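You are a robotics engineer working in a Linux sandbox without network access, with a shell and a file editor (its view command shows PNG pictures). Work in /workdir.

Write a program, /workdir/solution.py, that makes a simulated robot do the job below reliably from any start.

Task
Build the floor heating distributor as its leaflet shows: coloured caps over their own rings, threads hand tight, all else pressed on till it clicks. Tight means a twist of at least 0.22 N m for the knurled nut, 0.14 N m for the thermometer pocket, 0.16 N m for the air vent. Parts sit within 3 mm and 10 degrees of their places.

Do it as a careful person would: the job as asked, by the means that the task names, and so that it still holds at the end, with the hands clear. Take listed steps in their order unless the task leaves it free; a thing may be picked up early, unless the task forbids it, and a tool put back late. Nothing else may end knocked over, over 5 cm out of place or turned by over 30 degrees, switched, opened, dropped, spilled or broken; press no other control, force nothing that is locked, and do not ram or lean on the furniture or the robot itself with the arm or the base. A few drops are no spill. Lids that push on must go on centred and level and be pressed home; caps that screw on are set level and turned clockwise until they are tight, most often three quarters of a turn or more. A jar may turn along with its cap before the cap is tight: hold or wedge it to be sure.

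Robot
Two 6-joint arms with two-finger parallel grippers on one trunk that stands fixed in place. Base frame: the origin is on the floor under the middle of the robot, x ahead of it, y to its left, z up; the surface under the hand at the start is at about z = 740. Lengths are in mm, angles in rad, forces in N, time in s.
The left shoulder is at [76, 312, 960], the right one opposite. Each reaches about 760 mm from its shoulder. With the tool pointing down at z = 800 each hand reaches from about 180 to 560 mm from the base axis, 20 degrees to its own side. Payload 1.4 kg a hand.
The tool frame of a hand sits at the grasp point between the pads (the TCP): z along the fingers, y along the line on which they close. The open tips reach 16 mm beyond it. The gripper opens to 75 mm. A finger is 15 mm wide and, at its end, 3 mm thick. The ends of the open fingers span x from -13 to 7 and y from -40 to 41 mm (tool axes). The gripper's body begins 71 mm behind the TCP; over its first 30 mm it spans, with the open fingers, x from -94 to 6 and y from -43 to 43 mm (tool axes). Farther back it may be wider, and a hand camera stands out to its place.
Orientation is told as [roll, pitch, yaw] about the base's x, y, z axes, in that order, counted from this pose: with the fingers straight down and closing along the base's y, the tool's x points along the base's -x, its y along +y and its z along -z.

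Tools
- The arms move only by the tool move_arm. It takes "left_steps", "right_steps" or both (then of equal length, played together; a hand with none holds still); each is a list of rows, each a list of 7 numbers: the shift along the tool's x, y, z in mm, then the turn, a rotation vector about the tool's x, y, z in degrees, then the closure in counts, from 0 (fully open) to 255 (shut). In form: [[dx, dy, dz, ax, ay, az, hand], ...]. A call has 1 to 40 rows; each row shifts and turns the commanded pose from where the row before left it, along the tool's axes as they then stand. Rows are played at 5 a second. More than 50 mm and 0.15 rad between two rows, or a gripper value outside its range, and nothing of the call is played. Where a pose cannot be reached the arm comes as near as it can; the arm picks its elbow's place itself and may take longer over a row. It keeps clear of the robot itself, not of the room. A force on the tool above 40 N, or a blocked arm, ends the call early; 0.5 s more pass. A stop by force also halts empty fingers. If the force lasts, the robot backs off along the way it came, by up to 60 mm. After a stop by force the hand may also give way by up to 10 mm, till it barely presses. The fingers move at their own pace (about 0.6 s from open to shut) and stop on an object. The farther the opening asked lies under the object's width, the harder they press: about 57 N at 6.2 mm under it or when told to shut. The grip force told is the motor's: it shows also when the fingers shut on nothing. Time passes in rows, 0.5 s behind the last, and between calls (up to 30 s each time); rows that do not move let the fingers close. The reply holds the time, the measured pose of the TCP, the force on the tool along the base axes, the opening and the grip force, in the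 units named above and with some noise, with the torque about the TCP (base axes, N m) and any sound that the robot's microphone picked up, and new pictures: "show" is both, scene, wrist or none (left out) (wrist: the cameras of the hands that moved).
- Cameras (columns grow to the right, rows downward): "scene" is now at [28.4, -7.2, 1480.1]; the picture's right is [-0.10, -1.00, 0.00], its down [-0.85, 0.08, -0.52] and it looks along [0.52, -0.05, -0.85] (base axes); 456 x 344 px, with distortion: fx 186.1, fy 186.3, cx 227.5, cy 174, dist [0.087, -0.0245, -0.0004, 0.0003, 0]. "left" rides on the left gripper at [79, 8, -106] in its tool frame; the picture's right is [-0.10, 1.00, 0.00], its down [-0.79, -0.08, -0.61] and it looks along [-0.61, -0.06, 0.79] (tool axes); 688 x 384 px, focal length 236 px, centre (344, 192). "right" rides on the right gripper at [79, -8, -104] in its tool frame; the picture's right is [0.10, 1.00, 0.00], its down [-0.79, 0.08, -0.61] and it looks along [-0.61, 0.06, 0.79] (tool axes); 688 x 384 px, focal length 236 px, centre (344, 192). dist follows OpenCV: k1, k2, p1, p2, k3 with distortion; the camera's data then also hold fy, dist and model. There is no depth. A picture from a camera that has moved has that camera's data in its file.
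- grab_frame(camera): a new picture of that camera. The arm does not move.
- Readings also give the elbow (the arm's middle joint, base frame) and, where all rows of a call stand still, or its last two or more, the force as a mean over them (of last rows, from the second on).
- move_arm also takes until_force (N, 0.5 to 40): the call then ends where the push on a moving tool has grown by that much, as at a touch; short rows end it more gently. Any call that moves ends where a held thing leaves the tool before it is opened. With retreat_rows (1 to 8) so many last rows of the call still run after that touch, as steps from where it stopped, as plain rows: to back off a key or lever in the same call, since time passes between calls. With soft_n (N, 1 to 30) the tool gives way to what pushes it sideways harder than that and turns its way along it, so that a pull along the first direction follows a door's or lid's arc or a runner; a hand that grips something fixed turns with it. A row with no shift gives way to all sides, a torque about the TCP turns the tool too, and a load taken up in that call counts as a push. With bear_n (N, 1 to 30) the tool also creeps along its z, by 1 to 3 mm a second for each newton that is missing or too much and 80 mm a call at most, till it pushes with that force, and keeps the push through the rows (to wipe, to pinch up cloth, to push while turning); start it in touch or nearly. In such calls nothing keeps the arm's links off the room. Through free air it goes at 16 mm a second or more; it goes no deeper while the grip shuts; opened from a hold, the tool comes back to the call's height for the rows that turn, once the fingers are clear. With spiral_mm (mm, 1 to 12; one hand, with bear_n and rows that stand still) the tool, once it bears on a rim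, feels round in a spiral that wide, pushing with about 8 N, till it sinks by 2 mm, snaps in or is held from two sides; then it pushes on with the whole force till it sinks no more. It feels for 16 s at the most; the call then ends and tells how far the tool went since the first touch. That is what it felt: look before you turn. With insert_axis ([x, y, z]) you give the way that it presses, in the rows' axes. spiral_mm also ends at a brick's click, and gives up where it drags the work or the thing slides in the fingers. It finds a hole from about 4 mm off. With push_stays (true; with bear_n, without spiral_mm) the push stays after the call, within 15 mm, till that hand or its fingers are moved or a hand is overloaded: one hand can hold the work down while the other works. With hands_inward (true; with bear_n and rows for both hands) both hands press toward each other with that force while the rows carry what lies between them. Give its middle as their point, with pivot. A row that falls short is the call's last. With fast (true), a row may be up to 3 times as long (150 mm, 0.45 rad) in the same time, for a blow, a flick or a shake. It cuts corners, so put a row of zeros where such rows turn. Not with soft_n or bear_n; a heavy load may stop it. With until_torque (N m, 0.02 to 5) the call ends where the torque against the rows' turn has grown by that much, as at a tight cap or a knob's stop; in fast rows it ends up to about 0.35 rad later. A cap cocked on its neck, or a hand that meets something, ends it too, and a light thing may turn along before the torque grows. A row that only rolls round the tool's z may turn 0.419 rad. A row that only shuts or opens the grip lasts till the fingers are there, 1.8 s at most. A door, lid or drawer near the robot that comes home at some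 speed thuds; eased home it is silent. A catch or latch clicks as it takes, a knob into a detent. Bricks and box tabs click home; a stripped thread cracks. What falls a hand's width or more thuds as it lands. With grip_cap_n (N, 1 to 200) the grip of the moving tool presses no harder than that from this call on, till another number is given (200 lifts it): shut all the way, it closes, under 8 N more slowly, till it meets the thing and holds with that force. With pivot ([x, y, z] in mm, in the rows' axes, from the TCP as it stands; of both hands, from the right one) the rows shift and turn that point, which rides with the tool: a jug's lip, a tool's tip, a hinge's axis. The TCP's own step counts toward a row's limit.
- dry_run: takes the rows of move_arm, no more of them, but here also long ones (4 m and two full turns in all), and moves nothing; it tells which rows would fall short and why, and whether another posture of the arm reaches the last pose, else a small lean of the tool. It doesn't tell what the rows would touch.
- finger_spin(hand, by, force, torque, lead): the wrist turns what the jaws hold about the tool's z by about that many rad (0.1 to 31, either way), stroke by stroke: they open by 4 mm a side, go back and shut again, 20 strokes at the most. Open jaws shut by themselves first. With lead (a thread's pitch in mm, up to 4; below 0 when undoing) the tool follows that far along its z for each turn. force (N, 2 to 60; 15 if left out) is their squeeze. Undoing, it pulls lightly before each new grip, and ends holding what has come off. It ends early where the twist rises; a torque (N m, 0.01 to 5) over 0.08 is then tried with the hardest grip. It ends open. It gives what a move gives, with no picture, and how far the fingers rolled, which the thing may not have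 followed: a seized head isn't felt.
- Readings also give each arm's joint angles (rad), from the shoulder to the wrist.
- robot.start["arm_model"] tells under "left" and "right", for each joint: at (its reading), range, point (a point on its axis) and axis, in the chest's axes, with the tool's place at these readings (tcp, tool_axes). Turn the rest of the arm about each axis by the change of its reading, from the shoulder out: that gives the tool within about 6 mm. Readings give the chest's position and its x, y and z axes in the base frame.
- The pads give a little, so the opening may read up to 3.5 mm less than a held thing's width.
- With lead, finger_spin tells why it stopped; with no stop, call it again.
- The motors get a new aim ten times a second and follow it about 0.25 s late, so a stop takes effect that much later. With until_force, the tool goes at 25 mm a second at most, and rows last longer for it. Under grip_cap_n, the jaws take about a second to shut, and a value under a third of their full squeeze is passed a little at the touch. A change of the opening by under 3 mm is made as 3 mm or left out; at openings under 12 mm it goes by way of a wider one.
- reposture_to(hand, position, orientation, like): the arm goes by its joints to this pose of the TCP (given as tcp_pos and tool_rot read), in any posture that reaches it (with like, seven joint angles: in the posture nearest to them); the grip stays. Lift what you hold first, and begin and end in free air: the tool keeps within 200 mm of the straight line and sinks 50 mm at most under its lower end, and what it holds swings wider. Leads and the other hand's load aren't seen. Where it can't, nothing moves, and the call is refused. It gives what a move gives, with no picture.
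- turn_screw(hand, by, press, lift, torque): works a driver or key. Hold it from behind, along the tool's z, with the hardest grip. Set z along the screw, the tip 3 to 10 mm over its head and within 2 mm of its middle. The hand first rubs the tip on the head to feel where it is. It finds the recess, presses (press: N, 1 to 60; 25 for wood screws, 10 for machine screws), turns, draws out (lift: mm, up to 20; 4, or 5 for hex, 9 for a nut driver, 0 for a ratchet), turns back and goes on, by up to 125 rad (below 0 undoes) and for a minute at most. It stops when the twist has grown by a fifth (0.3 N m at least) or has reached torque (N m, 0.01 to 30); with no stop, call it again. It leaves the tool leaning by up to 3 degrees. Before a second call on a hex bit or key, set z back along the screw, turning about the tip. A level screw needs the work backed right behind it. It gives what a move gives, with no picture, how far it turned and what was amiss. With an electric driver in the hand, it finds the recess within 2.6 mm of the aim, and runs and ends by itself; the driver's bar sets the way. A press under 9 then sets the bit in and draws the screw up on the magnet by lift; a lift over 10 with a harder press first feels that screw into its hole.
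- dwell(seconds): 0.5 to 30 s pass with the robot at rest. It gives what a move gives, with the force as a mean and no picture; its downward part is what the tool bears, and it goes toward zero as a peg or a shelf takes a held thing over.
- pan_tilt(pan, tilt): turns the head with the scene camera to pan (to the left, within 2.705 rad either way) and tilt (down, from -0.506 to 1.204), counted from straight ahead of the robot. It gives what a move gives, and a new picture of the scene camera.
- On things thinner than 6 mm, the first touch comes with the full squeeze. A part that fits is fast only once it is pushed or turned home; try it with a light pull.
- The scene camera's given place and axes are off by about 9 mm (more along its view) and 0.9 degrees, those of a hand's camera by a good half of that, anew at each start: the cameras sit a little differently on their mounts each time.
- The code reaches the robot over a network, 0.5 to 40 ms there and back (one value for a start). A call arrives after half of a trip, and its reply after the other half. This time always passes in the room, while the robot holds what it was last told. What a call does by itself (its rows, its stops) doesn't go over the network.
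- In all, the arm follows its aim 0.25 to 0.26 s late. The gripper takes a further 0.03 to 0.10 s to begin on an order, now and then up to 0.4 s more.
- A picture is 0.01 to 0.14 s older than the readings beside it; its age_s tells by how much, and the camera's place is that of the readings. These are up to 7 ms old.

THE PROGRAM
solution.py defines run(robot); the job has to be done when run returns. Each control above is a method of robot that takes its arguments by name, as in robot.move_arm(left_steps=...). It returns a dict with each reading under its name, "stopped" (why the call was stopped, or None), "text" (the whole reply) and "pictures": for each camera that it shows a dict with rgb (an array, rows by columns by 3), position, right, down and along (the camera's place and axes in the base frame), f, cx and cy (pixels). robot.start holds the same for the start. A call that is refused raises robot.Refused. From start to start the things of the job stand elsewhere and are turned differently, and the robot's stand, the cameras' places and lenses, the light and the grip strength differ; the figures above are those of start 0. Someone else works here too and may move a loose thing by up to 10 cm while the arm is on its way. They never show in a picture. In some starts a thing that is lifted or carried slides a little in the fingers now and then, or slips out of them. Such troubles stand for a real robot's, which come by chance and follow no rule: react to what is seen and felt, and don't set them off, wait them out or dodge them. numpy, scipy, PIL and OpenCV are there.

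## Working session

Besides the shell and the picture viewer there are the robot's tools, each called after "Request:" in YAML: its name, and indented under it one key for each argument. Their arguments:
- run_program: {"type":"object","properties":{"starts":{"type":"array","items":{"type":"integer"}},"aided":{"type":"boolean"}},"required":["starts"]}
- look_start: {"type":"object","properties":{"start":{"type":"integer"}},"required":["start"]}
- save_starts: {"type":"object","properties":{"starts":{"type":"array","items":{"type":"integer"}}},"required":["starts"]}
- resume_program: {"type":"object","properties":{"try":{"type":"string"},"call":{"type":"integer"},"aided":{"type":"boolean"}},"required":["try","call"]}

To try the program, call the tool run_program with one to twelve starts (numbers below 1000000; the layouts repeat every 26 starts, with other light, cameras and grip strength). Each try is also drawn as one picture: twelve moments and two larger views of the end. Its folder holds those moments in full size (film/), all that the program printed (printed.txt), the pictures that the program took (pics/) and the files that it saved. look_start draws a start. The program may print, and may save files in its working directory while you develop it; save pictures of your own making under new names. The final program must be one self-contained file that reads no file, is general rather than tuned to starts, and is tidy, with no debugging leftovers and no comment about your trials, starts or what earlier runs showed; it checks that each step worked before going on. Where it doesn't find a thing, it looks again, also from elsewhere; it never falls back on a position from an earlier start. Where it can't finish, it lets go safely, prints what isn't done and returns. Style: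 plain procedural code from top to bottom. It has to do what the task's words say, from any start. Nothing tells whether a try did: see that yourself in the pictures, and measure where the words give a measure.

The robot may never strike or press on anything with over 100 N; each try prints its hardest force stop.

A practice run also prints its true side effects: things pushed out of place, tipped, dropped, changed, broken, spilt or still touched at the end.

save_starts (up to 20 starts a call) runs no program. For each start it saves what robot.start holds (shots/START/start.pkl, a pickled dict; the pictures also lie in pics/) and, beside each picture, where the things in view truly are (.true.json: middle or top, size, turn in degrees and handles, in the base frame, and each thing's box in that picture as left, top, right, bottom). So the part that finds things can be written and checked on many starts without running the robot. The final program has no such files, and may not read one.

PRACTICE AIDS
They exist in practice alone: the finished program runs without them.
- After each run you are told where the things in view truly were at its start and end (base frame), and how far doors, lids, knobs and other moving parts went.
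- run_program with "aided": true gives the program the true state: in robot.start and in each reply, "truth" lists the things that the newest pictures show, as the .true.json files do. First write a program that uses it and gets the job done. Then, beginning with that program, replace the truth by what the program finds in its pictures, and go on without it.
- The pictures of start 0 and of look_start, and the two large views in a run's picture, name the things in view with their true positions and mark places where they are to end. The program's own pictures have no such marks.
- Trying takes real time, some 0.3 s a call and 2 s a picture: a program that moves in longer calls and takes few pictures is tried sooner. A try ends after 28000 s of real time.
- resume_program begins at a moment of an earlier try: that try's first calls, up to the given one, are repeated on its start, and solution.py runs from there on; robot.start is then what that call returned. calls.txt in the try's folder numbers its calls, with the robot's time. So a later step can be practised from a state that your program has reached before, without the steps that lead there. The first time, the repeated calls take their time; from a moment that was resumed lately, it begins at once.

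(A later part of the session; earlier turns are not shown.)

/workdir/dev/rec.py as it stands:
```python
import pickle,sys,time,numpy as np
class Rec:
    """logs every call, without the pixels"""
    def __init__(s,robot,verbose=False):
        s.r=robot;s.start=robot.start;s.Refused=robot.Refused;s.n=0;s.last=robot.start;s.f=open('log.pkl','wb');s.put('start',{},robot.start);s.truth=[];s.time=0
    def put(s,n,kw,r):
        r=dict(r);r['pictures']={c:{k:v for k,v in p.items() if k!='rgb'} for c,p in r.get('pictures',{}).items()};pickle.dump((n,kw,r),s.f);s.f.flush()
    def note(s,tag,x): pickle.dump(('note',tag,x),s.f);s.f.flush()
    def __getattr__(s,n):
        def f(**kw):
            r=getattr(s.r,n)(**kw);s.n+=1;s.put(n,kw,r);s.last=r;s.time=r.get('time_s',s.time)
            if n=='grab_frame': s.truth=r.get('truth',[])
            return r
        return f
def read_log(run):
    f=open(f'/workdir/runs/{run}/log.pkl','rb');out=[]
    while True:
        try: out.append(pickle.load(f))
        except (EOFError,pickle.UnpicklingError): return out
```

```bash
cd /workdir; cat runs/016_start1/solution.py; for s in 2 4 6; do echo == $s; cut -c1-220 runs/016_start$s/out.txt | head -70; done
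```

```text
import sys; sys.path.insert(0,'/workdir/dev')
from ex import *
VERB[0]=False
def insert(job,L,at,y):
    take(job,L,'insert',W(job.s,at),39,48,45);S=np.array([0,y,SEAT_TOP]);put(job,L,S,4,(-8,-20,-27),'insert');return S
def away(job,a): goto(job,a,pinch((-100,100*a.side,170),0,40));park(job,a)
def nut(job,R,at,S):
    take(job,R,'nut',W(job.s,at),11,46,60,pad=(1,0,8));put(job,R,S,30,(15,3,-5,-9),'nut')
def cap(job,a,name,at,S):
    take(job,a,name,W(job.s,at),12,46,62,pad=(1,0,8));put(job,a,S,40,(30,24,20,16,12),name);click(job,a,name,(3,6,9,12,15,18,21,24));let_go(job,a,60);look(job,a);print('   true',true_of(job,name,S))
def vent(job,R,at):
    take(job,R,'vent',W(job.s,at),38,40,60,pad=(1,0,8));S=np.array([0,VENT_Y,BAR_TOP]);put(job,R,S,4,(-1,-4,-7,-10),'vent');return np.r_[S[:2],carry(tool_pose(R),(1,0,8))[2]]
def tip(job,R,at):
    take(job,R,'tip',W(job.s,at),10,46,45,pad=(1,0,8));S=np.array([0,VENT_Y,112.]);put(job,R,S,5,(-2,-6,-9,-12),'tip');click(job,R,'tip',(3,6,9,12,15,18,21,24));let_go(job,R,50);look(job,R);print('   true',true_of(job,'tip',S))
V=((0,10,60),(0,45,45),(50,35,40),(-50,35,40),(0,25,30))
@wrap
def run(job,robot,L,R):
    s=job.s;park(job,R);park(job,L)
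    if s==11:
        S=insert(job,L,(491,368,749),-31);click(job,L,'insert',(6,12,18));let_go(job,L,40);away(job,L);cap(job,R,'green',(374,-83,740),S)
    if s in(2,6):
        S=insert(job,L,(567,395,749) if s==2 else (498,355,749),-31);let_go(job,L,40);away(job,L);nut(job,R,(524,-285,749) if s==2 else (515,-320,749),S)
        P=screw(job,R,np.r_[S[:2],74],46,22,35,48,'nut',force=200 if s==2 else 12,stop=.15 if s==2 else None)
        if s==2: regrip(job,R,P,46,30,48);fine(job,R,P,46,[*range(1,13),14,16,18,20,23,26,30,35,40,45,50],'nut')
        else: regrip(job,R,P,46,30,48,force=12);fine(job,R,P,46,[2,4,6,8,12,16,24],'nut');set_grip(job,R,48);set_grip(job,R,48,200);let_go(job,R,50);cap(job,R,'green',(330,-222,740),S)
    if s in(7,9,8):
        P=vent(job,R,(STAND[s][0]-65,-310,749+4));P=screw(job,R,P,40,24,35,46,'vent',force=12 if s==8 else 200,stop=None if s==8 else .12,step=8 if s!=9 else 4,pitch=1)
        regrip(job,R,P,40,30,46,force=12 if s==8 else 200);fine(job,R,P,40,{7:[1,2,3,4],9:[*range(1,13),14,16,18,20,23,26,30,35,40,45,50],8:[2,4,6,8,12,16,24]}[s],'vent');set_grip(job,R,46,200);let_go(job,R,50)
        if s!=9: tip(job,R,{7:(509,-210,749),8:(420,-216,740)}[s])
    if s==1:
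        around(job,R,W(s,(425,-295,749)),V+((90,10,30),(-90,10,30)));around(job,R,W(s,(306,-339,749)),((0,0,100),(0,-10,150)));around(job,R,W(s,(575,-260,780)),V[1:4]);around(job,R,W(s,(542,-160,757)),V[1:4]);around(job,R,W(s,(486,-436,757)),V[:4]);park(job,R)
        around(job,L,W(s,(416,316,775)),V);around(job,L,W(s,(455,412,775)),V[1:4])
    if s==4:
        around(job,L,W(s,(491,377,755)),V);around(job,L,W(s,(400,273,750)),V);park(job,L);around(job,R,W(s,(433,-236,756)),V)
    if s==3:
        around(job,L,W(s,(547,14,775)),V);around(job,L,W(s,(503,202,751)),V);park(job,L);around(job,R,W(s,(520,-391,755)),V)
        for name,at,h in (('green',(520,-391,744),12),('nut',(516,-536,743),11)):
            take(job,R,name,W(s,at),h,40,70,pad=(1,0,8));peek(job,R,'leaning pick',[name]);glide(job,R,raised(tool_pose(R),0));goto(job,R,pinch(W(s,(420,-330 if name=='nut' else -400,740+h+1)),0,40,(1,0,8)));let_go(job,R,60);peek(job,R,'put',[name])
    if s in(0,5,10):
        a=R if s==5 else L;rng=np.random.default_rng(s);out=[];sweep(job,a,posture(a,400,300,900,0,10));robot.log.clear();t0=time.time()
        while len(out)<1500 and time.time()-t0<600:
            D=rng.uniform(170,470);b=rng.uniform(-1.2,.8)*a.side;P=np.array([60+D*np.cos(b),300*a.side+D*np.sin(b),rng.choice([rng.uniform(745,790),rng.uniform(790,960)])])
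            T=leaning(P,b+rng.uniform(-2.2,2.2),rng.uniform(-55,60)*DEG);q,bend=joints_for(a.side,T)
            if min((q-JOINT_LOW).min(),(JOINT_HIGH-q).min(),bend-.2)<.02: continue
            d=change(a.command,T);r=robot.r.dry_run(**{a.name+'_steps':[[*map(float,d[:3]),*map(float,d[3:]/DEG),0]]});out.append((T,q,r['text']))
        pickle.dump(out,open('probe.pkl','wb'));print(len(out),time.time()-t0)
== 2
at [ 0.1  -1.16  1.03]
gripped [ 0.1  -0.88  1.04]
LOOK 13 servo True 0.43 tool [ -5.88 -29.34 114.1 ] [('insert', [-2.0, -32.0, 102.0], 1, -55.0)]
  inhand 0.35 [ 0.85 -0.32  0.46] [0.08 0.01 0.03]
  err [3.   0.58 2.18]
LOOK 15 servo True 0.43 tool [ -3.19 -29.5  115.6 ] [('insert', [1.0, -33.0, 103.0], 0, -55.0)]
  inhand 0.35 [-0.07  0.1   0.18] [-0.02  0.01  0.07]
  err [-0.12  0.74  0.73]
LOOK 17 servo True 0.43 tool [ -3.62 -29.17 115.15] [('insert', [0.0, -32.0, 103.0], 0, -55.0)]
  inhand 0.36 [-0.04  0.09  0.11] [ 0.11  0.01 -0.05]
  err [0.3  0.41 1.24]
lower -8 [ -1.21 -30.65  62.9 ] [ 0.6 -0.5  0.2] 
lower -20 [ -1.48 -30.71  51.05] [ 0.1 -1.2  0. ] 
lower -27 [ -0.36 -30.54  44.83] [-1.2 -0.1  0.8] 
   true [([0.0, -31.0, 76.0], 0, -55.0)]
at [-0.54  0.42  0.96]
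gripped [0.35 0.13 1.08]
LOOK 37 servo True 0.43 tool [ -5.73 -33.17 115.98] [('nut', [-2.0, -30.0, 107.0], 1, -63.0)]
  inhand 0.44 [1.09 0.43 0.97] [-0.    0.06 -0.06]
  err [ 1.82 -0.51  2.53]
LOOK 39 servo True 0.43 tool [ -5.   -33.98 115.18] [('nut', [-1.0, -31.0, 106.0], 1, -63.0)]
  inhand 0.44 [-0.02  0.    0.19] [-0.02  0.06  0.04]
  err [0.9  0.18 3.42]
LOOK 41 servo True 0.43 tool [ -3.68 -33.24 119.3 ] [('nut', [0.0, -31.0, 110.0], 1, -63.0)]
  inhand 0.48 [-0.44  0.04  0.54] [ 0.16  0.05 -0.17]
  err [-1.18 -0.93 -0.67]
lower 15 [ -0.38 -30.41  86.28] [ 0.8  0.2 -0.3] 
lower 3 [ -0.18 -30.46  74.49] [1.4 0.5 0.5] 
lower -5 [ -0.34 -30.56  68.26] [ 0.5 -0.2  1.2] 
lower -9 [  0.14 -30.14  64.55] [-0.4  1.2  0.8] 
   true [([0.0, -31.0, 74.0], 0, -64.0)]
   true [([0.0, -31.0, 73.0], 0, -64.0)]
 s0 t=68.1 35.2..-34.8 sum 70 [ -0.1 -30.6  74.3] F [-6.6 -5.3  4.7] Tz 0.11 w 33.0 59.2  
 s1 t=76.2 35.1..-35.1 sum 140 [ -0.7 -30.7  74.6] F [-8.  -5.5  3.4] Tz 0.11 w 33.0 58.1  
 s2 t=83.7 34.4..-34.8 sum 209 [ -1.  -30.7  74.4] F [-1.6 -3.   2.2] Tz 0.13 w 32.8 58.6  
 s3 t=91.3 34.9..-34.8 sum 279 [ -0.7 -30.6  73. ] F [-3.4 -3.8  0.6] Tz 0.07 w 32.5 59.1  
 s4 t=98.0 34.7..-35.2 sum 349 [ -0.3 -30.7  73.9] F [-5.5 -4.3  3.7] Tz 0.13 w 32.2 59.0  
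   true [([0.0, -31.0, 72.0], 0, -47.0)]
 s5 t=105.7 34.8..-35.3 sum 419 [  0.3 -31.   74.2] F [-5.9 -5.   3.3] Tz 0.08 w 32.0 59.0  
 s6 t=113.1 34.8..-35.3 sum 489 [  0.7 -31.2  73.8] F [1.8 1.8 4.6] Tz 0.03 w 31.8 59.0  
 s7 t=120.8 34.6..-34.9 sum 559 [  1.  -30.2  74. ] F [6.2 3.6 3.7] Tz -0.00 w 31.8 58.9  
 s8 t=128.7 34.9..-35.2 sum 629 [  0.3 -30.2  73.2] F [-6.1 -4.4  1.1] Tz 0.07 w 32.0 59.9  
 s9 t=136.2 34.8..-35.1 sum 699 [  0.1 -30.1  73. ] F [-4.4 -4.4  2. ] Tz 0.09 w 32.0 59.3  
   true [([0.0, -31.0, 71.0], 0, -37.0)]
 s10 t=144.0 34.9..-34.6 sum 768 [  0.4 -29.6  71.8] F [-4.5 -4.5  0.7] Tz 0.09 w 32.2 59.2  
 s11 t=151.5 35.3..-34.5 sum 838 [  0.1 -30.2  73.2] F [-4.1 -2.8  2.5] Tz 0.04 w 32.2 58.8  
 s12 t=158.4 35.1..-34.7 sum 908 [  0.5 -29.8  73.4] F [-3.4 -4.   1.7] Tz 0.01 w 32.5 58.9  
 s13 t=166.8 35.3..-34.7 sum 978 [  0.7 -30.2  72.5] F [-6.7 -5.   2.7] Tz 0.09 w 32.5 58.4  
 s14 t=174.0 35.5..-34.7 sum 1048 [  0.9 -30.1  72.4] F [-7.2 -4.9  0.2] Tz 0.12 w 32.8 59.1  
   true [([0.0, -31.0, 69.0], 0, -30.0)]
 s15 t=180.0 34.8..-3.1 sum 1086 [  1.1 -29.5  72.9] F [0.  0.8 2.1] Tz -0.17 w 32.8 59.4 stopped in row 6 (right hand): the torque grew by the amount asked; the commanded pose is now the measured one 
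  fine 1: at 0.1 Tz 0.10 [5.1 2.6 0.7] 33.0  
  fine 2: at 0.2 Tz 0.15 [-2.3 -1.1  0.1] 33.0  
  fine 3: at 1.3 Tz 0.23 [ 4.7  1.1 -0.4] 33.0  
  fine 4: at 2.0 Tz 0.24 [4.5 1.2 0.5] 33.0  
  fine 5: at 3.2 Tz 0.30 [3.8 0.7 0.2] 33.0  
  fine 6: at 3.7 Tz 0.29 [ 2.1 -0.3  0. ] 33.0  
  fine 7: at 4.9 Tz 0.35 [ 4.1 -0.2  1.1] 33.0  
  fine 8: at 5.9 Tz 0.39 [-0.7 -1.6 -0.2] 33.0  
  fine 9: at 6.8 Tz 0.42 [-0.4 -1.7 -0.9] 33.0  
  fine 10: at 7.9 Tz 0.47 [-0.3 -1.1  0.4] 33.0  
  fine 11: at 9.1 Tz 0.45 [ 0.  -1.4  0.7] 33.0  
  fine 12: at 10.0 Tz 0.17 [-6.1 -1.9 -0.3] 33.0  
  fine 14: at 11.4 Tz 0.47 [-0.7 -0.5  0.1] 33.0  
  fine 16: at 13.6 Tz 0.46 [ 0.4 -1.3  0.8] 33.0  
  fine 18: at 16.0 Tz 0.37 [ 3.6 -0.4  0.2] 33.0  
  fine 20: at 18.2 Tz 0.33 [-0.2 -0.1  0.5] 32.8  
  fine 23: at 21.5 Tz 0.20 [ 4.5  2.  -0.1] 32.5  
  fine 26: at 24.5 Tz 0.23 [0.9 0.3 0. ] 32.0  
  fine 30: at 27.7 Tz 0.47 [3.6 0.1 0.1] 31.8  
== 4
== 6
at [-0.31 -0.37  0.17]
gripped [-0.19 -0.16  0.73]
LOOK 13 servo True 0.43 tool [ -6.75 -29.54 112.63] [('insert', [-2.0, -33.0, 101.0], 1, -4.0), ('insert', [-2.0, 423.0, 30.0], 0, 92.0)]
  inhand 0.32 [ 0.31 -0.39  0.3 ] [ 0.45  0.01 -0.26]
  err [3.77 1.04 3.16]
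LOOK 15 servo True 0.47 tool [ -2.31 -29.48 117.12] [('insert', [2.0, -32.0, 105.0], 1, -4.0), ('insert', [-2.0, 423.0, 30.0], 0, 92.0)]
  inhand 0.30 [0.16 0.07 0.27] [ 0.1  -0.01  0.05]
  err [-1.47  0.91 -1.08]
LOOK 17 servo True 0.44 tool [ -4.06 -28.47 115.13] [('insert', [1.0, -31.0, 103.0], 1, -4.0), ('insert', [-2.0, 423.0, 30.0], 0, 92.0)]
  inhand 0.35 [-0.    0.    0.24] [ 0.1  -0.01  0.08]
  err [ 0.46 -0.2   1.11]
lower -8 [ -0.68 -30.57  62.8 ] [-0.1 -0.4 -0.3] 
lower -20 [ -1.28 -30.45  49.2 ] [1.2 0.2 0.2] 
lower -27 [ -0.5  -30.26  44.89] [-5.9  3.4  2. ] 
   true [([1.0, -31.0, 76.0], 1, -4.0)]
at [-0.14 -1.55  0.23]
gripped [-0.63 -1.15 -0.17]
LOOK 37 servo True 0.41 tool [ -6.7  -34.16 111.7 ] [('nut', [-1.0, -31.0, 104.0], 1, 177.0), ('nut', [-32.0, -430.0, 8.0], 32, 14.0)]
  inhand 0.43 [-1.39 -0.06  0.72] [ 0.07  0.08 -0.05]
  err [1.17 0.32 4.9 ]
LOOK 39 servo True 0.41 tool [ -4.81 -33.17 117.77] [('nut', [1.0, -30.0, 110.0], 0, 177.0), ('nut', [-32.0, -430.0, 8.0], 32, 14.0)]
  inhand 0.38 [-0.16 -0.36  0.36] [0.03 0.09 0.07]
  err [-1.41 -0.6  -1.12]
LOOK 41 servo True 0.42 tool [ -6.78 -34.26 114.32] [('nut', [-1.0, -31.0, 107.0], 1, 177.0), ('nut', [-32.0, -430.0, 8.0], 32, 14.0)]
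  inhand 0.42 [-0.19  0.2   0.24] [ 0.03  0.05 -0.07]
  err [0.52 0.25 2.43]
lower 15 [ -0.55 -31.05  85.99] [-6.2 -3.5 -1.3] 
lower 3 [  0.15 -31.28  74.71] [ 1.8  1.  -0.3] 
lower -5 [  0.66 -30.76  67.01] [-0.7 -0.2  0. ] 
lower -9 [  0.02 -30.62  63.02] [-1.3  0.2 -0.1] 
   true [([0.0, -31.0, 73.0], 0, 177.0)]
   true [([0.0, -31.0, 73.0], 0, 177.0)]
 s0 t=66.3 34.6..-33.2 sum 68 [  6.7 -27.1  84.6] F [-3.5 -1.3  6.9] Tz 0.05 w 32.7 12.0  
 s1 t=73.2 34.6..-33.3 sum 136 [  5.9 -27.3  84.1] F [-4.2 -1.4  8.3] Tz 0.06 w 32.2 13.9  
 s2 t=80.3 34.7..-34.4 sum 205 [  3.1 -29.7  76.8] F [-2.1  0.1  4.3] Tz 0.06 w 32.2 11.2  
 s3 t=87.3 34.7..-34.0 sum 274 [  2.4 -29.2  76.4] F [-0.5 -0.8  3. ] Tz 0.06 w 32.4 10.7  
 s4 t=94.3 34.4..-34.2 sum 342 [  5.7 -28.   81.9] F [-3.1 -1.2  7.1] Tz 0.08 w 32.2 10.9  
   true [([0.0, -31.0, 72.0], 0, 173.0)]
 s5 t=101.1 34.7..-33.5 sum 410 [  4.5 -28.5  82.3] F [-4.  -2.1  7.4] Tz 0.10 w 32.2 10.6  
 s6 t=108.0 34.7..-33.8 sum 479 [  3.6 -28.8  77.7] F [-3.1 -1.7  4.5] Tz 0.10 w 32.2 10.9  
 s7 t=115.1 34.9..-33.8 sum 548 [  2.6 -29.3  75.7] F [-3.3 -1.8  3.5] Tz 0.10 w 32.4 8.5  
 s8 t=122.1 34.6..-33.2 sum 615 [  6.1 -27.5  83.8] F [-4.4 -1.2  6.4] Tz 0.11 w 32.5 10.1  
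 s9 t=129.0 34.9..-33.6 sum 684 [  4.8 -27.3  81.5] F [-3.8 -1.8  7.7] Tz 0.14 w 32.9 15.3  
   true [([0.0, -31.0, 71.0], 0, 178.0)]
 s10 t=136.1 34.8..-33.8 sum 753 [  4.2 -29.   79.5] F [-2.9 -0.7  8.1] Tz 0.10 w 32.7 13.8  
 s11 t=143.4 34.6..-34.3 sum 821 [  2.7 -30.   74. ] F [-4.2 -0.3  3.9] Tz 0.05 w 32.9 13.9  
 s12 t=150.6 35.0..-34.0 sum 890 [  1.6 -29.8  72.5] F [-3.2 -0.6  3.7] Tz 0.09 w 33.1 15.2  
 s13 t=157.4 34.7..-33.8 sum 959 [  4.5 -28.4  78.2] F [-3.5 -1.6  7.6] Tz 0.07 w 33.3 14.4  
 s14 t=164.1 35.1..-33.6 sum 1028 [  2.1 -29.   75.1] F [-3.3 -1.9  4.3] Tz 0.13 w 33.6 11.0  
   true [([0.0, -31.0, 69.0], 0, -174.0)]
 s15 t=171.0 34.6..-33.8 sum 1096 [  1.1 -29.9  73.2] F [-3.7 -2.8  1.8] Tz 0.23 w 33.6 15.6  
 s16 t=178.2 34.4..-34.7 sum 1165 [  1.  -30.3  69.8] F [-0.8 -1.3 -0.5] Tz 0.04 w 33.6 11.1  
 s17 t=185.9 35.1..-34.4 sum 1235 [  0.4 -30.3  68.5] F [-2.7 -2.9 -0.6] Tz 0.12 w 33.4 11.1  
 s18 t=193.1 34.9..-34.3 sum 1304 [ -0.9 -30.3  69.2] F [-2.6 -1.6  0.1] Tz 0.06 w 33.4 9.9  
 s19 t=200.3 34.8..-34.1 sum 1373 [ -1.  -29.3  68.2] F [-4.6 -5.1  0. ] Tz 0.27 w 33.4 14.1  
  fine 2: at 0.7 Tz 0.19 [3.7 1.2 0.2] 33.6  
  fine 4: at 2.8 Tz 0.14 [4.2 0.2 1.4] 33.6  
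  fine 6: at 5.1 Tz 0.18 [-5.5 -3.4 -0.1] 33.4  
  fine 8: at 7.1 Tz 0.21 [ 4.6  1.6 -0.1] 33.4  
  fine 12: at 11.2 Tz 0.06 [-3.2 -0.4  0. ] 33.0  
  fine 16: at 15.7 Tz 0.06 [-1.8 -0.6  0.6] 32.5  
  fine 24: at 22.7 Tz 0.16 [ 2.9  1.4 -0.1] 32.9  
   true [([0.0, -31.0, 69.0], 0, 112.0)]
at [ 0.33 -1.63  1.27]
gripped [ 0.33 -1.74  1.27]
LOOK 137 servo True 0.42 tool [ -5.33 -35.84 125.39] [('green', [-1.0, -34.0, 118.0], 0, 107.0)]
  inhand 0.41 [ 0.39 -0.05  1.19] [ 0.21  0.03 -0.22]
  err [0.45 2.45 3.75]
LOOK 139 servo True 0.42 tool [ -2.82 -33.4  133.37] [('green', [1.0, -31.0, 126.0], 0, 107.0)]
  inhand 0.42 [-0.17 -0.02  0.32] [0.01 0.04 0.  ]
```

```bash
cd /workdir; for s in 7 9 8; do echo == $s; cut -c1-170 runs/016_start$s/out.txt | grep -v "inhand\|^LOOK" | awk '/^ s[0-9] /{next} {print}' | head -64; done; echo == 11; cut -c1-200 runs/016_start11/out.txt | grep -v "inhand\|^LOOK" | tail -32
```

```text
== 7
at [-0.4   0.08  1.44]
gripped [-0.5  -0.52  1.24]
  err [ 1.46 -1.8   3.22]
  err [0.87 0.1  2.15]
  err [0.28 0.43 0.46]
lower -1 [  -0.89 -154.89   54.64] [ 0.9  0.7 -0.2] 
lower -4 [  -0.69 -154.89   53.23] [0.3 0.6 0.1] 
lower -7 [  -0.59 -154.61   50.94] [-0.8 -0.8 -0.2] 
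lower -10 [  -1.01 -155.31   48.64] [-1.7  0.2  3.2] 
   true [([-1.0, -155.0, 83.0], 0, -81.0)]
   true [([-1.0, -155.0, 83.0], 0, -81.0)]
   true [([-1.0, -155.0, 81.0], 0, -66.0)]
   true [([-1.0, -155.0, 80.0], 0, -54.0)]
 s10 t=103.1 34.2..-34.7 sum 761 [   0.7 -153.9   90. ] F [-2.8 -1.3 -0.9] Tz 0.05 w 30.7 51.3  
 s11 t=111.0 34.3..-34.9 sum 830 [   0.  -153.4   90.7] F [8.7 1.7 2.7] Tz 0.03 w 30.7 50.7  
 s12 t=119.1 34.1..-34.3 sum 898 [   0.2 -153.4   89.3] F [-5.5 -2.8 -0.1] Tz 0.13 w 30.7 50.3  
 s13 t=127.0 34.2..-34.9 sum 967 [   0.2 -153.3   89.7] F [-5.1 -2.4  0.9] Tz 0.11 w 30.7 50.1  
 s14 t=134.8 33.7..-34.9 sum 1036 [   0.  -153.3   89.6] F [-5.  -3.5 -0.9] Tz 0.13 w 30.8 50.4  
   true [([-1.0, -155.0, 78.0], 0, -42.0)]
 s15 t=140.9 34.0..9.0 sum 1061 [   1.7 -152.5   89.9] F [ 0.8  0.1 -0.6] Tz -0.18 w 30.9 51.4 stopped in row 4 (right hand): the torque grew by the amount asked; the com
  fine 1: at -0.0 Tz 0.01 [-5.3  0.5  0.2] 30.9  
  fine 2: at 0.5 Tz 0.05 [-5.  -0.5  0.6] 30.9  
  fine 3: at 0.8 Tz 0.14 [ 1.2 -0.7  0.7] 30.9  
  fine 4: at 1.9 Tz 0.19 [ 1.9 -0.2  0.7] 30.9  
   true [([-1.0, -155.0, 78.0], 0, -69.0)]
at [-1.04 -1.37  0.09]
gripped [-1.04 -0.97 -0.12]
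  err [ 0.46 -1.36 -1.72]
  err [-0.37 -0.28  0.35]
lower -2 [   1.07 -154.42  111.57] [-2.1  0.4  2.2] 
lower -6 [   3.98 -154.09  110.74] [0.1 0.2 4.3] 
lower -9 [   5.3  -153.95  110.48] [-1.8 -0.8  5.5] 
   true [([7.0, -154.0, 119.0], 2, -132.0)]
press 3 t=173.0 foot [   5.84 -154.2   111.55] axis [-0.4   0.02] F [-2.  -0.6  2.8] lag [ 0.09  0.62 -0.58  3.46  0.5   0.57]  
press 6 t=174.5 foot [   4.97 -153.64  110.32] axis [-0.14  0.14] F [0.9 0.8 7.8] lag [ 0.05  0.81 -0.19  5.69  0.64  0.78]  
press 9 t=176.1 foot [   2.99 -153.96  108.08] axis [0.21 0.45] F [-0.3  0.5  9.1] lag [0.01 1.08 0.13 7.81 0.37 0.8 ]  
press 12 t=177.6 foot [   2.   -154.09  106.49] axis [0.23 0.33] F [-1.3  0.  14.5] lag [ 0.07  1.22  0.85 10.05  0.68  0.86]  
press 15 t=179.2 foot [  -0.43 -153.67  103.58] axis [0.43 0.46] F [ 0.2  0.8 18. ] lag [-0.06  1.6   0.78 12.61  0.57  0.78]  
press 18 t=180.7 foot [  -2.21 -153.97  101.64] axis [0.06 0.55] F [ 3.3 -1.  20.7] lag [-0.05  2.1   0.7  15.63  0.48  0.76]  
press 21 t=182.3 foot [  -3.9  -155.87   96.59] axis [0.57 0.58] F [ 2.3  1.1 22.9] lag [ 0.17  1.86  1.46 17.66  0.84  0.97]  
press 24 t=183.8 foot [  -5.3  -156.31   93.45] axis [0.26 0.1 ] F [ 1.   0.8 26.7] lag [ 0.18  2.43  1.44 20.56  1.41  0.77]  
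   true [([4.0, -154.0, 119.0], 0, -128.0)]
unloaded [   5.04 -152.4   112.82] [-3.5  0.2 -0.5]
   true [([6.0, -154.0, 119.0], 3, -131.0)]
press -3 t=189.7 foot [  13.57 -152.1   119.78] axis [-2.71 -0.62] F [ 1.7  0.1 -0.7] lag [ 0.03  0.04 -0.65  0.28  0.58  0.19]  
press -6 t=191.3 foot [  33.13 -147.72  144.14] axis [-6.27 -0.97] F [-0.9  0.   0.3] lag [ 0.02  0.42 -0.82  0.54  0.68  0.49]  
   pulled []
   true []
== 9
at [0.34 0.12 1.56]
gripped [0.34 0.12 1.66]
  err [3.71 1.61 3.27]
  err [-0.23  1.07  1.69]
  err [ 0.05 -0.41  0.95]
lower -1 [  -0.13 -153.98   55.34] [-1.1  0.2 -0.1] 
lower -4 [   0.11 -154.58   52.01] [ 0.1 -0.3 -0.4] 
lower -7 [  -0.66 -155.02   49.1 ] [2.9 0.  2.5] 
lower -10 [  -0.75 -154.82   48.3 ] [ 0.3 -1.3  7.5] 
   true [([0.0, -155.0, 83.0], 0, -81.0)]
   true [([0.0, -155.0, 83.0], 0, -80.0)]
  fine 1: at 0.5 Tz 0.07 [ 3.6 -0.4  3.4] 31.0  
  fine 2: at 1.3 Tz 0.06 [ 2.4 -0.4  2.1] 31.0  
  fine 3: at 2.0 Tz 0.02 [-4.9 -0.1  0.2] 31.0  
  fine 4: at 3.1 Tz 0.05 [2.8 0.6 3.1] 31.0  
  fine 5: at 4.1 Tz 0.04 [ 2.9 -0.4  1.5] 31.0  
  fine 6: at 5.2 Tz 0.08 [3.6 0.  2.5] 31.0  
  fine 7: at 6.1 Tz 0.06 [3.1 0.7 1.4] 31.0  
  fine 8: at 7.2 Tz 0.05 [ 3.7 -0.4  1.9] 31.0  
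  fine 9: at 8.2 Tz 0.03 [ 3.  -0.6  1.8] 31.0  
  fine 10: at 9.1 Tz 0.01 [ 2.6 -0.8  3.5] 31.0  
  fine 11: at 10.5 Tz 0.09 [4.5 0.3 2.2] 31.0  
  fine 12: at 11.2 Tz 0.05 [ 2.2 -0.2  3.9] 31.0  
  fine 14: at 13.1 Tz -0.01 [-4.6 -0.5  0.9] 31.0  
  fine 16: at 15.0 Tz 0.08 [ 4.  -0.3  2.5] 31.0  
  fine 18: at 17.5 Tz 0.02 [ 4.2 -0.4  2.5] 31.0  
  fine 20: at 18.9 Tz 0.05 [-1.2 -0.5  0.9] 31.0  
  fine 23: at 22.3 Tz 0.03 [-3.6 -1.5 -0.9] 31.0  
  fine 26: at 25.2 Tz 0.00 [-4.3 -1.5  0.4] 31.0  
  fine 30: at 29.0 Tz 0.06 [-3.  -1.  -0.7] 31.0  
  fine 35: at 34.0 Tz 0.04 [4.5 0.5 1.6] 31.0  
  fine 40: at 39.0 Tz 0.05 [ 2.  -1.2  1.4] 31.0  
  fine 45: at 44.2 Tz 0.03 [-3.5 -1.5  0.2] 31.0  
  fine 50: at 48.9 Tz 0.04 [-2.2 -0.7  1.2] 31.0  
   true [([0.0, -155.0, 82.0], 0, -165.0)]
== 8
at [-0.19  0.62  1.35]
gripped [-0.3   0.23  1.53]
  err [-1.11 -2.86  3.15]
  err [2.26 0.6  3.01]
  err [ 1.41  0.57 -0.43]
lower -1 [  -0.6  -154.68   53.92] [-8.7 -2.5 -1.8] 
lower -4 [  -0.97 -155.12   50.52] [ 1.4 -0.4 -1.5] 
lower -7 [  -0.66 -155.66   50.01] [ 0.3  0.4 -0.6] 
lower -10 [  -0.32 -155.52   49.52] [6.2 1.2 3.6] 
   true [([0.0, -155.0, 83.0], 0, -83.0)]
   true [([0.0, -155.0, 83.0], 0, -83.0)]
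   true [([-1.0, -155.0, 81.0], 0, -60.0)]
   true [([-1.0, -155.0, 80.0], 0, -38.0)]
 s10 t=102.5 33.9..-33.6 sum 746 [  -4.5 -153.5   86.3] F [0.8 0.4 0.3] Tz 0.11 w 31.4 12.0  
 s11 t=109.2 34.0..-33.8 sum 814 [  -3.2 -153.8   88.1] F [2.9 1.4 2. ] Tz 0.06 w 31.4 14.9  
 s12 t=116.3 33.9..-33.7 sum 882 [  -3.8 -153.5   87.7] F [3.1 1.1 0.8] Tz 0.10 w 31.2 16.1  
 s13 t=123.1 33.9..-33.8 sum 950 [  -3.4 -153.8   85.9] F [-0.4 -0.8 -0.2] Tz 0.12 w 31.4 15.1  
 s14 t=130.1 33.9..-34.2 sum 1018 [  -4.4 -153.6   86. ] F [-2.5 -0.5  1.8] Tz 0.12 w 31.4 16.0  
   true [([-1.0, -155.0, 78.0], 0, -16.0)]
 s15 t=137.8 33.8..-33.9 sum 1085 [  -3.7 -154.2   88.2] F [3.3 0.1 3. ] Tz 0.21 w 31.4 12.3  
 s16 t=144.6 34.1..-33.3 sum 1153 [  -3.6 -153.2   86.2] F [2.  0.5 0.3] Tz 0.15 w 31.7 11.6  
 s17 t=151.4 33.8..-33.6 sum 1220 [  -4.6 -154.    84. ] F [ 1.4 -0.9 -0.3] Tz 0.18 w 31.8 11.0  
 s18 t=158.2 33.9..-33.5 sum 1287 [  -3.7 -154.1   85. ] F [-2.9 -0.6 -0.2] Tz 0.22 w 31.8 11.2  
 s19 t=165.2 34.0..-33.6 sum 1355 [  -2.6 -153.8   85.4] F [-0.2 -0.5 -0.2] Tz 0.19 w 31.7 11.1  
   true [([-1.0, -155.0, 78.0], 0, -97.0)]
 s20 t=172.1 34.0..-33.7 sum 1423 [  -3.7 -153.7   85.1] F [-0.9 -0.4  0.3] Tz 0.14 w 31.7 11.9  
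 s21 t=179.3 34.0..-33.7 sum 1490 [  -3.7 -153.4   84.1] F [-0.8  0.4  0.4] Tz 0.21 w 31.8 11.4  
 s22 t=186.1 34.0..-33.6 sum 1558 [  -4.4 -153.6   83.1] F [-0.2  0.   0.6] Tz 0.20 w 31.7 11.2  
 s23 t=192.8 33.9..-33.7 sum 1626 [  -2.9 -155.    84.1] F [-1.9 -2.1  0.7] Tz 0.18 w 31.8 11.7  
  fine 2: at 0.9 Tz 0.20 [ 2.5 -0.9  1.1] 31.5  
  fine 4: at 3.4 Tz 0.12 [ 5.8 -0.4  0.7] 31.5  
  fine 6: at 5.2 Tz 0.09 [-3.4 -0.1 -0.5] 31.4  
  fine 8: at 7.1 Tz 0.04 [-4.4  0.4 -0.1] 31.4  
  fine 12: at 10.9 Tz 0.15 [-1.2 -0.5  0.6] 31.2  
  fine 16: at 14.9 Tz 0.24 [ 4.6 -0.3  0.6] 31.4  
  fine 24: at 22.8 Tz 0.20 [ 2.1  0.2 -0.5] 31.5  
   true [([-1.0, -155.0, 78.0], 0, -97.0)]
at [-0.17 -0.4   0.56]
gripped [ 0.83 -0.1   0.86]
  err [-0.4  -2.04 -2.5 ]
  err [ 0.43 -1.61  2.58]
  err [-0.57  0.56  1.68]
lower -2 [   0.37 -155.29  110.43] [4.  0.6 0.8] 
lower -6 [   1.45 -155.57  108.75] [ 1.8 -0.5  0.8] 
lower -9 [   1.31 -155.48  106.34] [-0.8  0.3  1.2] 
lower -12 [   1.11 -154.9   101.56] [2.9 0.4 0.5] 
   true [([-1.0, -155.0, 110.0], 0, 138.0)]
press 3 t=235.5 foot [   0.24 -154.5   101.15] axis [0.25 0.09] F [-0.3 -0.2  2.7] lag [-0.08  0.27  0.27  2.35  0.01  0.06]  
press 6 t=237.0 foot [  -0.46 -153.29   99.96] axis [0.19 0.09] F [6.1 0.6 5.4] lag [-0.1   0.6   0.49  5.    0.11  0.13]  
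press 9 t=238.5 foot [  -2.63 -152.58   97.42] axis [0.75 0.28] F [-0.8  0.   8.4] lag [-0.17  0.76  1.11  6.77 -0.24 -0.07]  
press 12 t=240.1 foot [  -3.14 -152.58   95.46] axis [0.35 0.26] F [ 2.6  0.5 14.2] lag [-0.03  1.08  1.29  9.81 -0.01  0.18]  
press 15 t=241.6 foot [  -5.55 -152.87   91.96] axis [0.67 0.48] F [ 3.   0.5 17.4] lag [-0.09  1.55  1.13 12.28 -0.22  0.2 ]  
press 18 t=243.1 foot [  -6.18 -152.98   90.12] axis [-0.06  0.36] F [ 1.4  0.2 19. ] lag [-0.08  2.15  0.81 15.87 -0.22  0.18]  
press 21 t=244.7 foot [  -6.69 -153.64   87.13] axis [-0.06  0.44] F [ 6.   0.9 22. ] lag [-0.03  2.39  0.96 18.61 -0.25  0.28]  ['heard: snap']
   true [([-1.0, -155.0, 109.0], 1, 138.0)]
unloaded [   1.24 -155.2   101.97] [-0.8 -0.5 -4.7]
   true [([-1.0, -155.0, 109.0], 1, 138.0)]
press -3 t=250.1 foot [   2.29 -154.38  102.38] axis [-0.46  0.27] F [-2.8 -0.7 -5.3] lag [-0.12 -0.14 -0.59 -1.98 -0.14  0.34]  
press -6 t=251.6 foot [   2.78 -153.88  103.86] axis [-0.35  0.31] F [ 1.5  0.5 -6.8] lag [-0.09 -0.49 -0.7  -4.78 -0.06  0.49]  
   pulled [([-1.0, -155.0, 109.0], 1, 139.0)]
   true [([-1.0, -155.0, 109.0], 0, 140.0)]
== 11
lower -27 [ -0.72 -30.77  44.66] [-2.9 -0.6  5.5] 
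   true [([1.0, -31.0, 76.0], 1, -8.0)]
press 6 t=28.0 foot [ -3.05 -31.11  44.06] axis [0.57 0.07] F [-1.5  2.2  7.2] lag [-0.06  0.51  0.6   4.72  0.19 -0.3 ]  
press 12 t=29.6 foot [ -6.04 -31.29  40.7 ] axis [0.52 0.1 ] F [ 3.  -1.6 13.1] lag [-0.05  1.31  0.36 10.49  0.18 -0.33]  
press 18 t=31.1 foot [ -9.89 -30.05  35.73] axis [ 0.87 -0.3 ] F [ 1.7  1.1 18.1] lag [-0.09  1.8   1.05 15.07 -0.2  -0.46]  
   true [([0.0, -31.0, 76.0], 1, -8.0)]
unloaded [ -1.66 -31.88  47.34] [ 4.8 -2.   0.3]
   true [([0.0, -31.0, 76.0], 1, -8.0)]
press -3 t=36.0 foot [ -0.75 -32.01  47.84] axis [-0.25  0.18] F [-4.3  2.6 -1.5] lag [-0.14 -0.2  -0.14 -2.5  -0.19 -0.23]  
press -6 t=37.5 foot [ -0.39 -32.7   52.5 ] axis [-0.44 -0.01] F [ 0.5  0.7 -3.3] lag [-0.17 -0.13 -0.55 -5.24 -0.41 -0.11]  
   pulled [([0.0, -31.0, 81.0], 1, -8.0)]
at [-0.35  0.2   0.25]
gripped [-0.05  0.6   0.25]
  err [-0.1  -2.14 -0.32]
  err [0.2  0.62 4.03]
  err [-0.32  0.28 -0.4 ]
lower 30 [  1.09 -30.3  103.3 ] [-0.5 -0.1  1.1] 
lower 24 [  0.01 -30.45  97.61] [ 0.6 -0.2  0.2] 
lower 20 [ -0.47 -30.06  92.91] [ 0.3 -0.2  1.6] 
lower 16 [  0.8  -29.17  91.41] [-3.9 -2.4  3.7] 
   true [([1.0, -31.0, 105.0], 1, 147.0)]
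press 3 t=73.5 foot [  1.22 -31.39  92.29] axis [0.49 0.02] F [-1.9 -0.5  2.4] lag [ 0.13  0.23  0.52  1.96  0.16 -0.1 ]  
press 6 t=75.0 foot [  0.39 -32.26  91.21] axis [0.54 0.05] F [-1.5 -1.2  6.5] lag [0.14 0.52 0.79 4.49 0.3  0.07]  
press 9 t=76.5 foot [ -1.46 -32.9   89.11] axis [0.73 0.17] F [0.8 0.2 9. ] lag [ 0.02  0.8   1.    6.9   0.09 -0.11]  
press 12 t=78.0 foot [ -3.02 -32.69  86.73] axis [0.63 0.11] F [ 2.4  1.7 13.5] lag [-0.05  1.04  1.27  9.64  0.   -0.18]  ['heard: snap']
   true [([-1.0, -31.0, 104.0], 1, 148.0)]
unloaded [  1.96 -31.08  93.12] [0.8 0.7 0.5]
   true [([0.0, -31.0, 104.0], 0, 148.0)]
press -3 t=82.1 foot [  1.51 -29.95  93.84] axis [-0.12 -0.3 ] F [ 0.2  1.1 -1.1] lag [ 0.04 -0.15 -0.29 -2.43  0.08 -0.19]  
press -6 t=83.6 foot [  2.01 -28.74  98.61] axis [-0.16 -0.23] F [-3.8 -3.7 -3. ] lag [-0.09 -0.41  0.03 -5.63 -0.15 -0.31]  
   pulled [([0.0, -31.0, 108.0], 0, 148.0)]
   true [([0.0, -31.0, 104.0], 0, 148.0)]
```

```bash
cd /workdir; cut -c1-200 runs/016_start6/out.txt | grep -v "inhand\|^LOOK" | tail -22; tail -n 2 runs/017_start1[2-4]/out.txt; grep -h "" runs/01[0-5]_start1/out.txt | grep -i "left the\|thud" | cut -c1-250 | head; cd dev; python3 -c "
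from rec import *
L=read_log('017_start12');print(L[0][2]['text'][:300]);print(L[0][2].keys())
" ; ls /workdir/v /workdir/pics
```

```text
  fine 24: at 22.7 Tz 0.16 [ 2.9  1.4 -0.1] 32.9  
   true [([0.0, -31.0, 69.0], 0, 112.0)]
at [ 0.33 -1.63  1.27]
gripped [ 0.33 -1.74  1.27]
  err [0.45 2.45 3.75]
  err [-2.61 -0.28 -4.21]
  err [1.16 1.02 3.5 ]
lower 30 [  1.   -29.91 102.76] [-3.9 -2.9 -0.1] 
lower 24 [  0.42 -30.05  96.56] [1.6 0.2 0.6] 
lower 20 [  0.72 -30.19  92.87] [0.3 0.2 1.2] 
lower 16 [  1.24 -29.7   91.45] [-1.5 -2.2  3.9] 
   true [([0.0, -31.0, 105.0], 0, 107.0)]
press 3 t=245.7 foot [  1.51 -31.7   92.16] axis [0.25 0.37] F [-2.6 -1.2  1.7] lag [0.1  0.23 0.58 1.97 0.   0.35]  
press 6 t=247.2 foot [  0.89 -32.48  90.55] axis [0.67 0.56] F [-2.5 -1.3  6.2] lag [-0.   -0.14  2.27  3.34 -0.17  0.19]  
press 9 t=248.7 foot [ -0.46 -33.39  87.59] axis [0.59 0.43] F [-1.5 -1.4  8.4] lag [0.05 0.62 1.34 6.78 0.08 0.39]  ['heard: snap']
   true [([0.0, -31.0, 104.0], 1, 107.0)]
unloaded [  4.09 -28.7   96.53] [-5.2 -2.8 -0.2]
   true [([0.0, -31.0, 104.0], 0, 107.0)]
press -3 t=252.3 foot [  2.87 -30.94  93.38] axis [-0.09 -0.09] F [ 3.   2.6 -0.3] lag [ 0.09 -0.45  0.25 -2.81  0.03 -0.04]  
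press -6 t=253.8 foot [  3.69 -31.04  95.16] axis [-0.01  0.03] F [-5.1 -2.  -6.8] lag [ 0.01 -0.93  0.36 -5.72 -0.07 -0.06]  
   pulled [([0.0, -31.0, 104.0], 0, 107.0)]
   true [([0.0, -31.0, 104.0], 0, 107.0)]
==> runs/017_start12/out.txt <==
right [np.float64(0.4), np.float64(0.43), np.float64(0.43), np.float64(0.45), np.float64(0.42), np.float64(0.43), np.float64(0.38), np.float64(0.33), np.float64(0.36), np.float64(0.35), np.float64(0.37)] 10
82.5 204.97854280471802

==> runs/017_start13/out.txt <==
right [np.float64(0.45), np.float64(0.43), np.float64(0.42), np.float64(0.46), np.float64(0.43), np.float64(0.5), np.float64(0.46), np.float64(0.38), np.float64(0.44), np.float64(0.43), np.float64(0.44)] 10
72.0 176.82181906700134

==> runs/017_start14/out.txt <==
right [np.float64(0.46), np.float64(0.46), np.float64(0.46), np.float64(0.5), np.float64(0.46), np.float64(0.46), np.float64(0.43), np.float64(0.4), np.float64(0.44), np.float64(0.43), np.float64(0.45)] 10
72.9 168.64018297195435
time_s: 0.0
left_tcp_pos: [301.1, 256.4, 1019.7]
left_tool_rot: [0.002, -0.002, -0.002]
left_contact_force: [-0.3, 1.1, 0.8]
left_ft_torque: [0.03, 0.04, 0.0]
left_gripper_width: 75.0
left_gripper_force: 0.1
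left_joint angles: [0.154, 0.072, 0.0, 1.593, 1.477, 1.573, 0.152]
left_elbow: [98.1, 294.1,
dict_keys(['stopped', 'text', 'time_s', 'left_tcp_pos', 'left_tool_rot', 'left_contact_force', 'left_ft_torque', 'left_gripper_width', 'left_gripper_force', 'left_joint angles', 'left_elbow', 'right_tcp_pos', 'right_tool_rot', 'right_contact_force', 'right_ft_torque', 'right_gripper_width', 'right_gripper_force', 'right_joint angles', 'right_elbow', 'chest position', 'chest axes', 'head pan, tilt', 'truth', 'pictures', 'arm_model'])
/workdir/pics:

/workdir/v:
a.png
b.png
```

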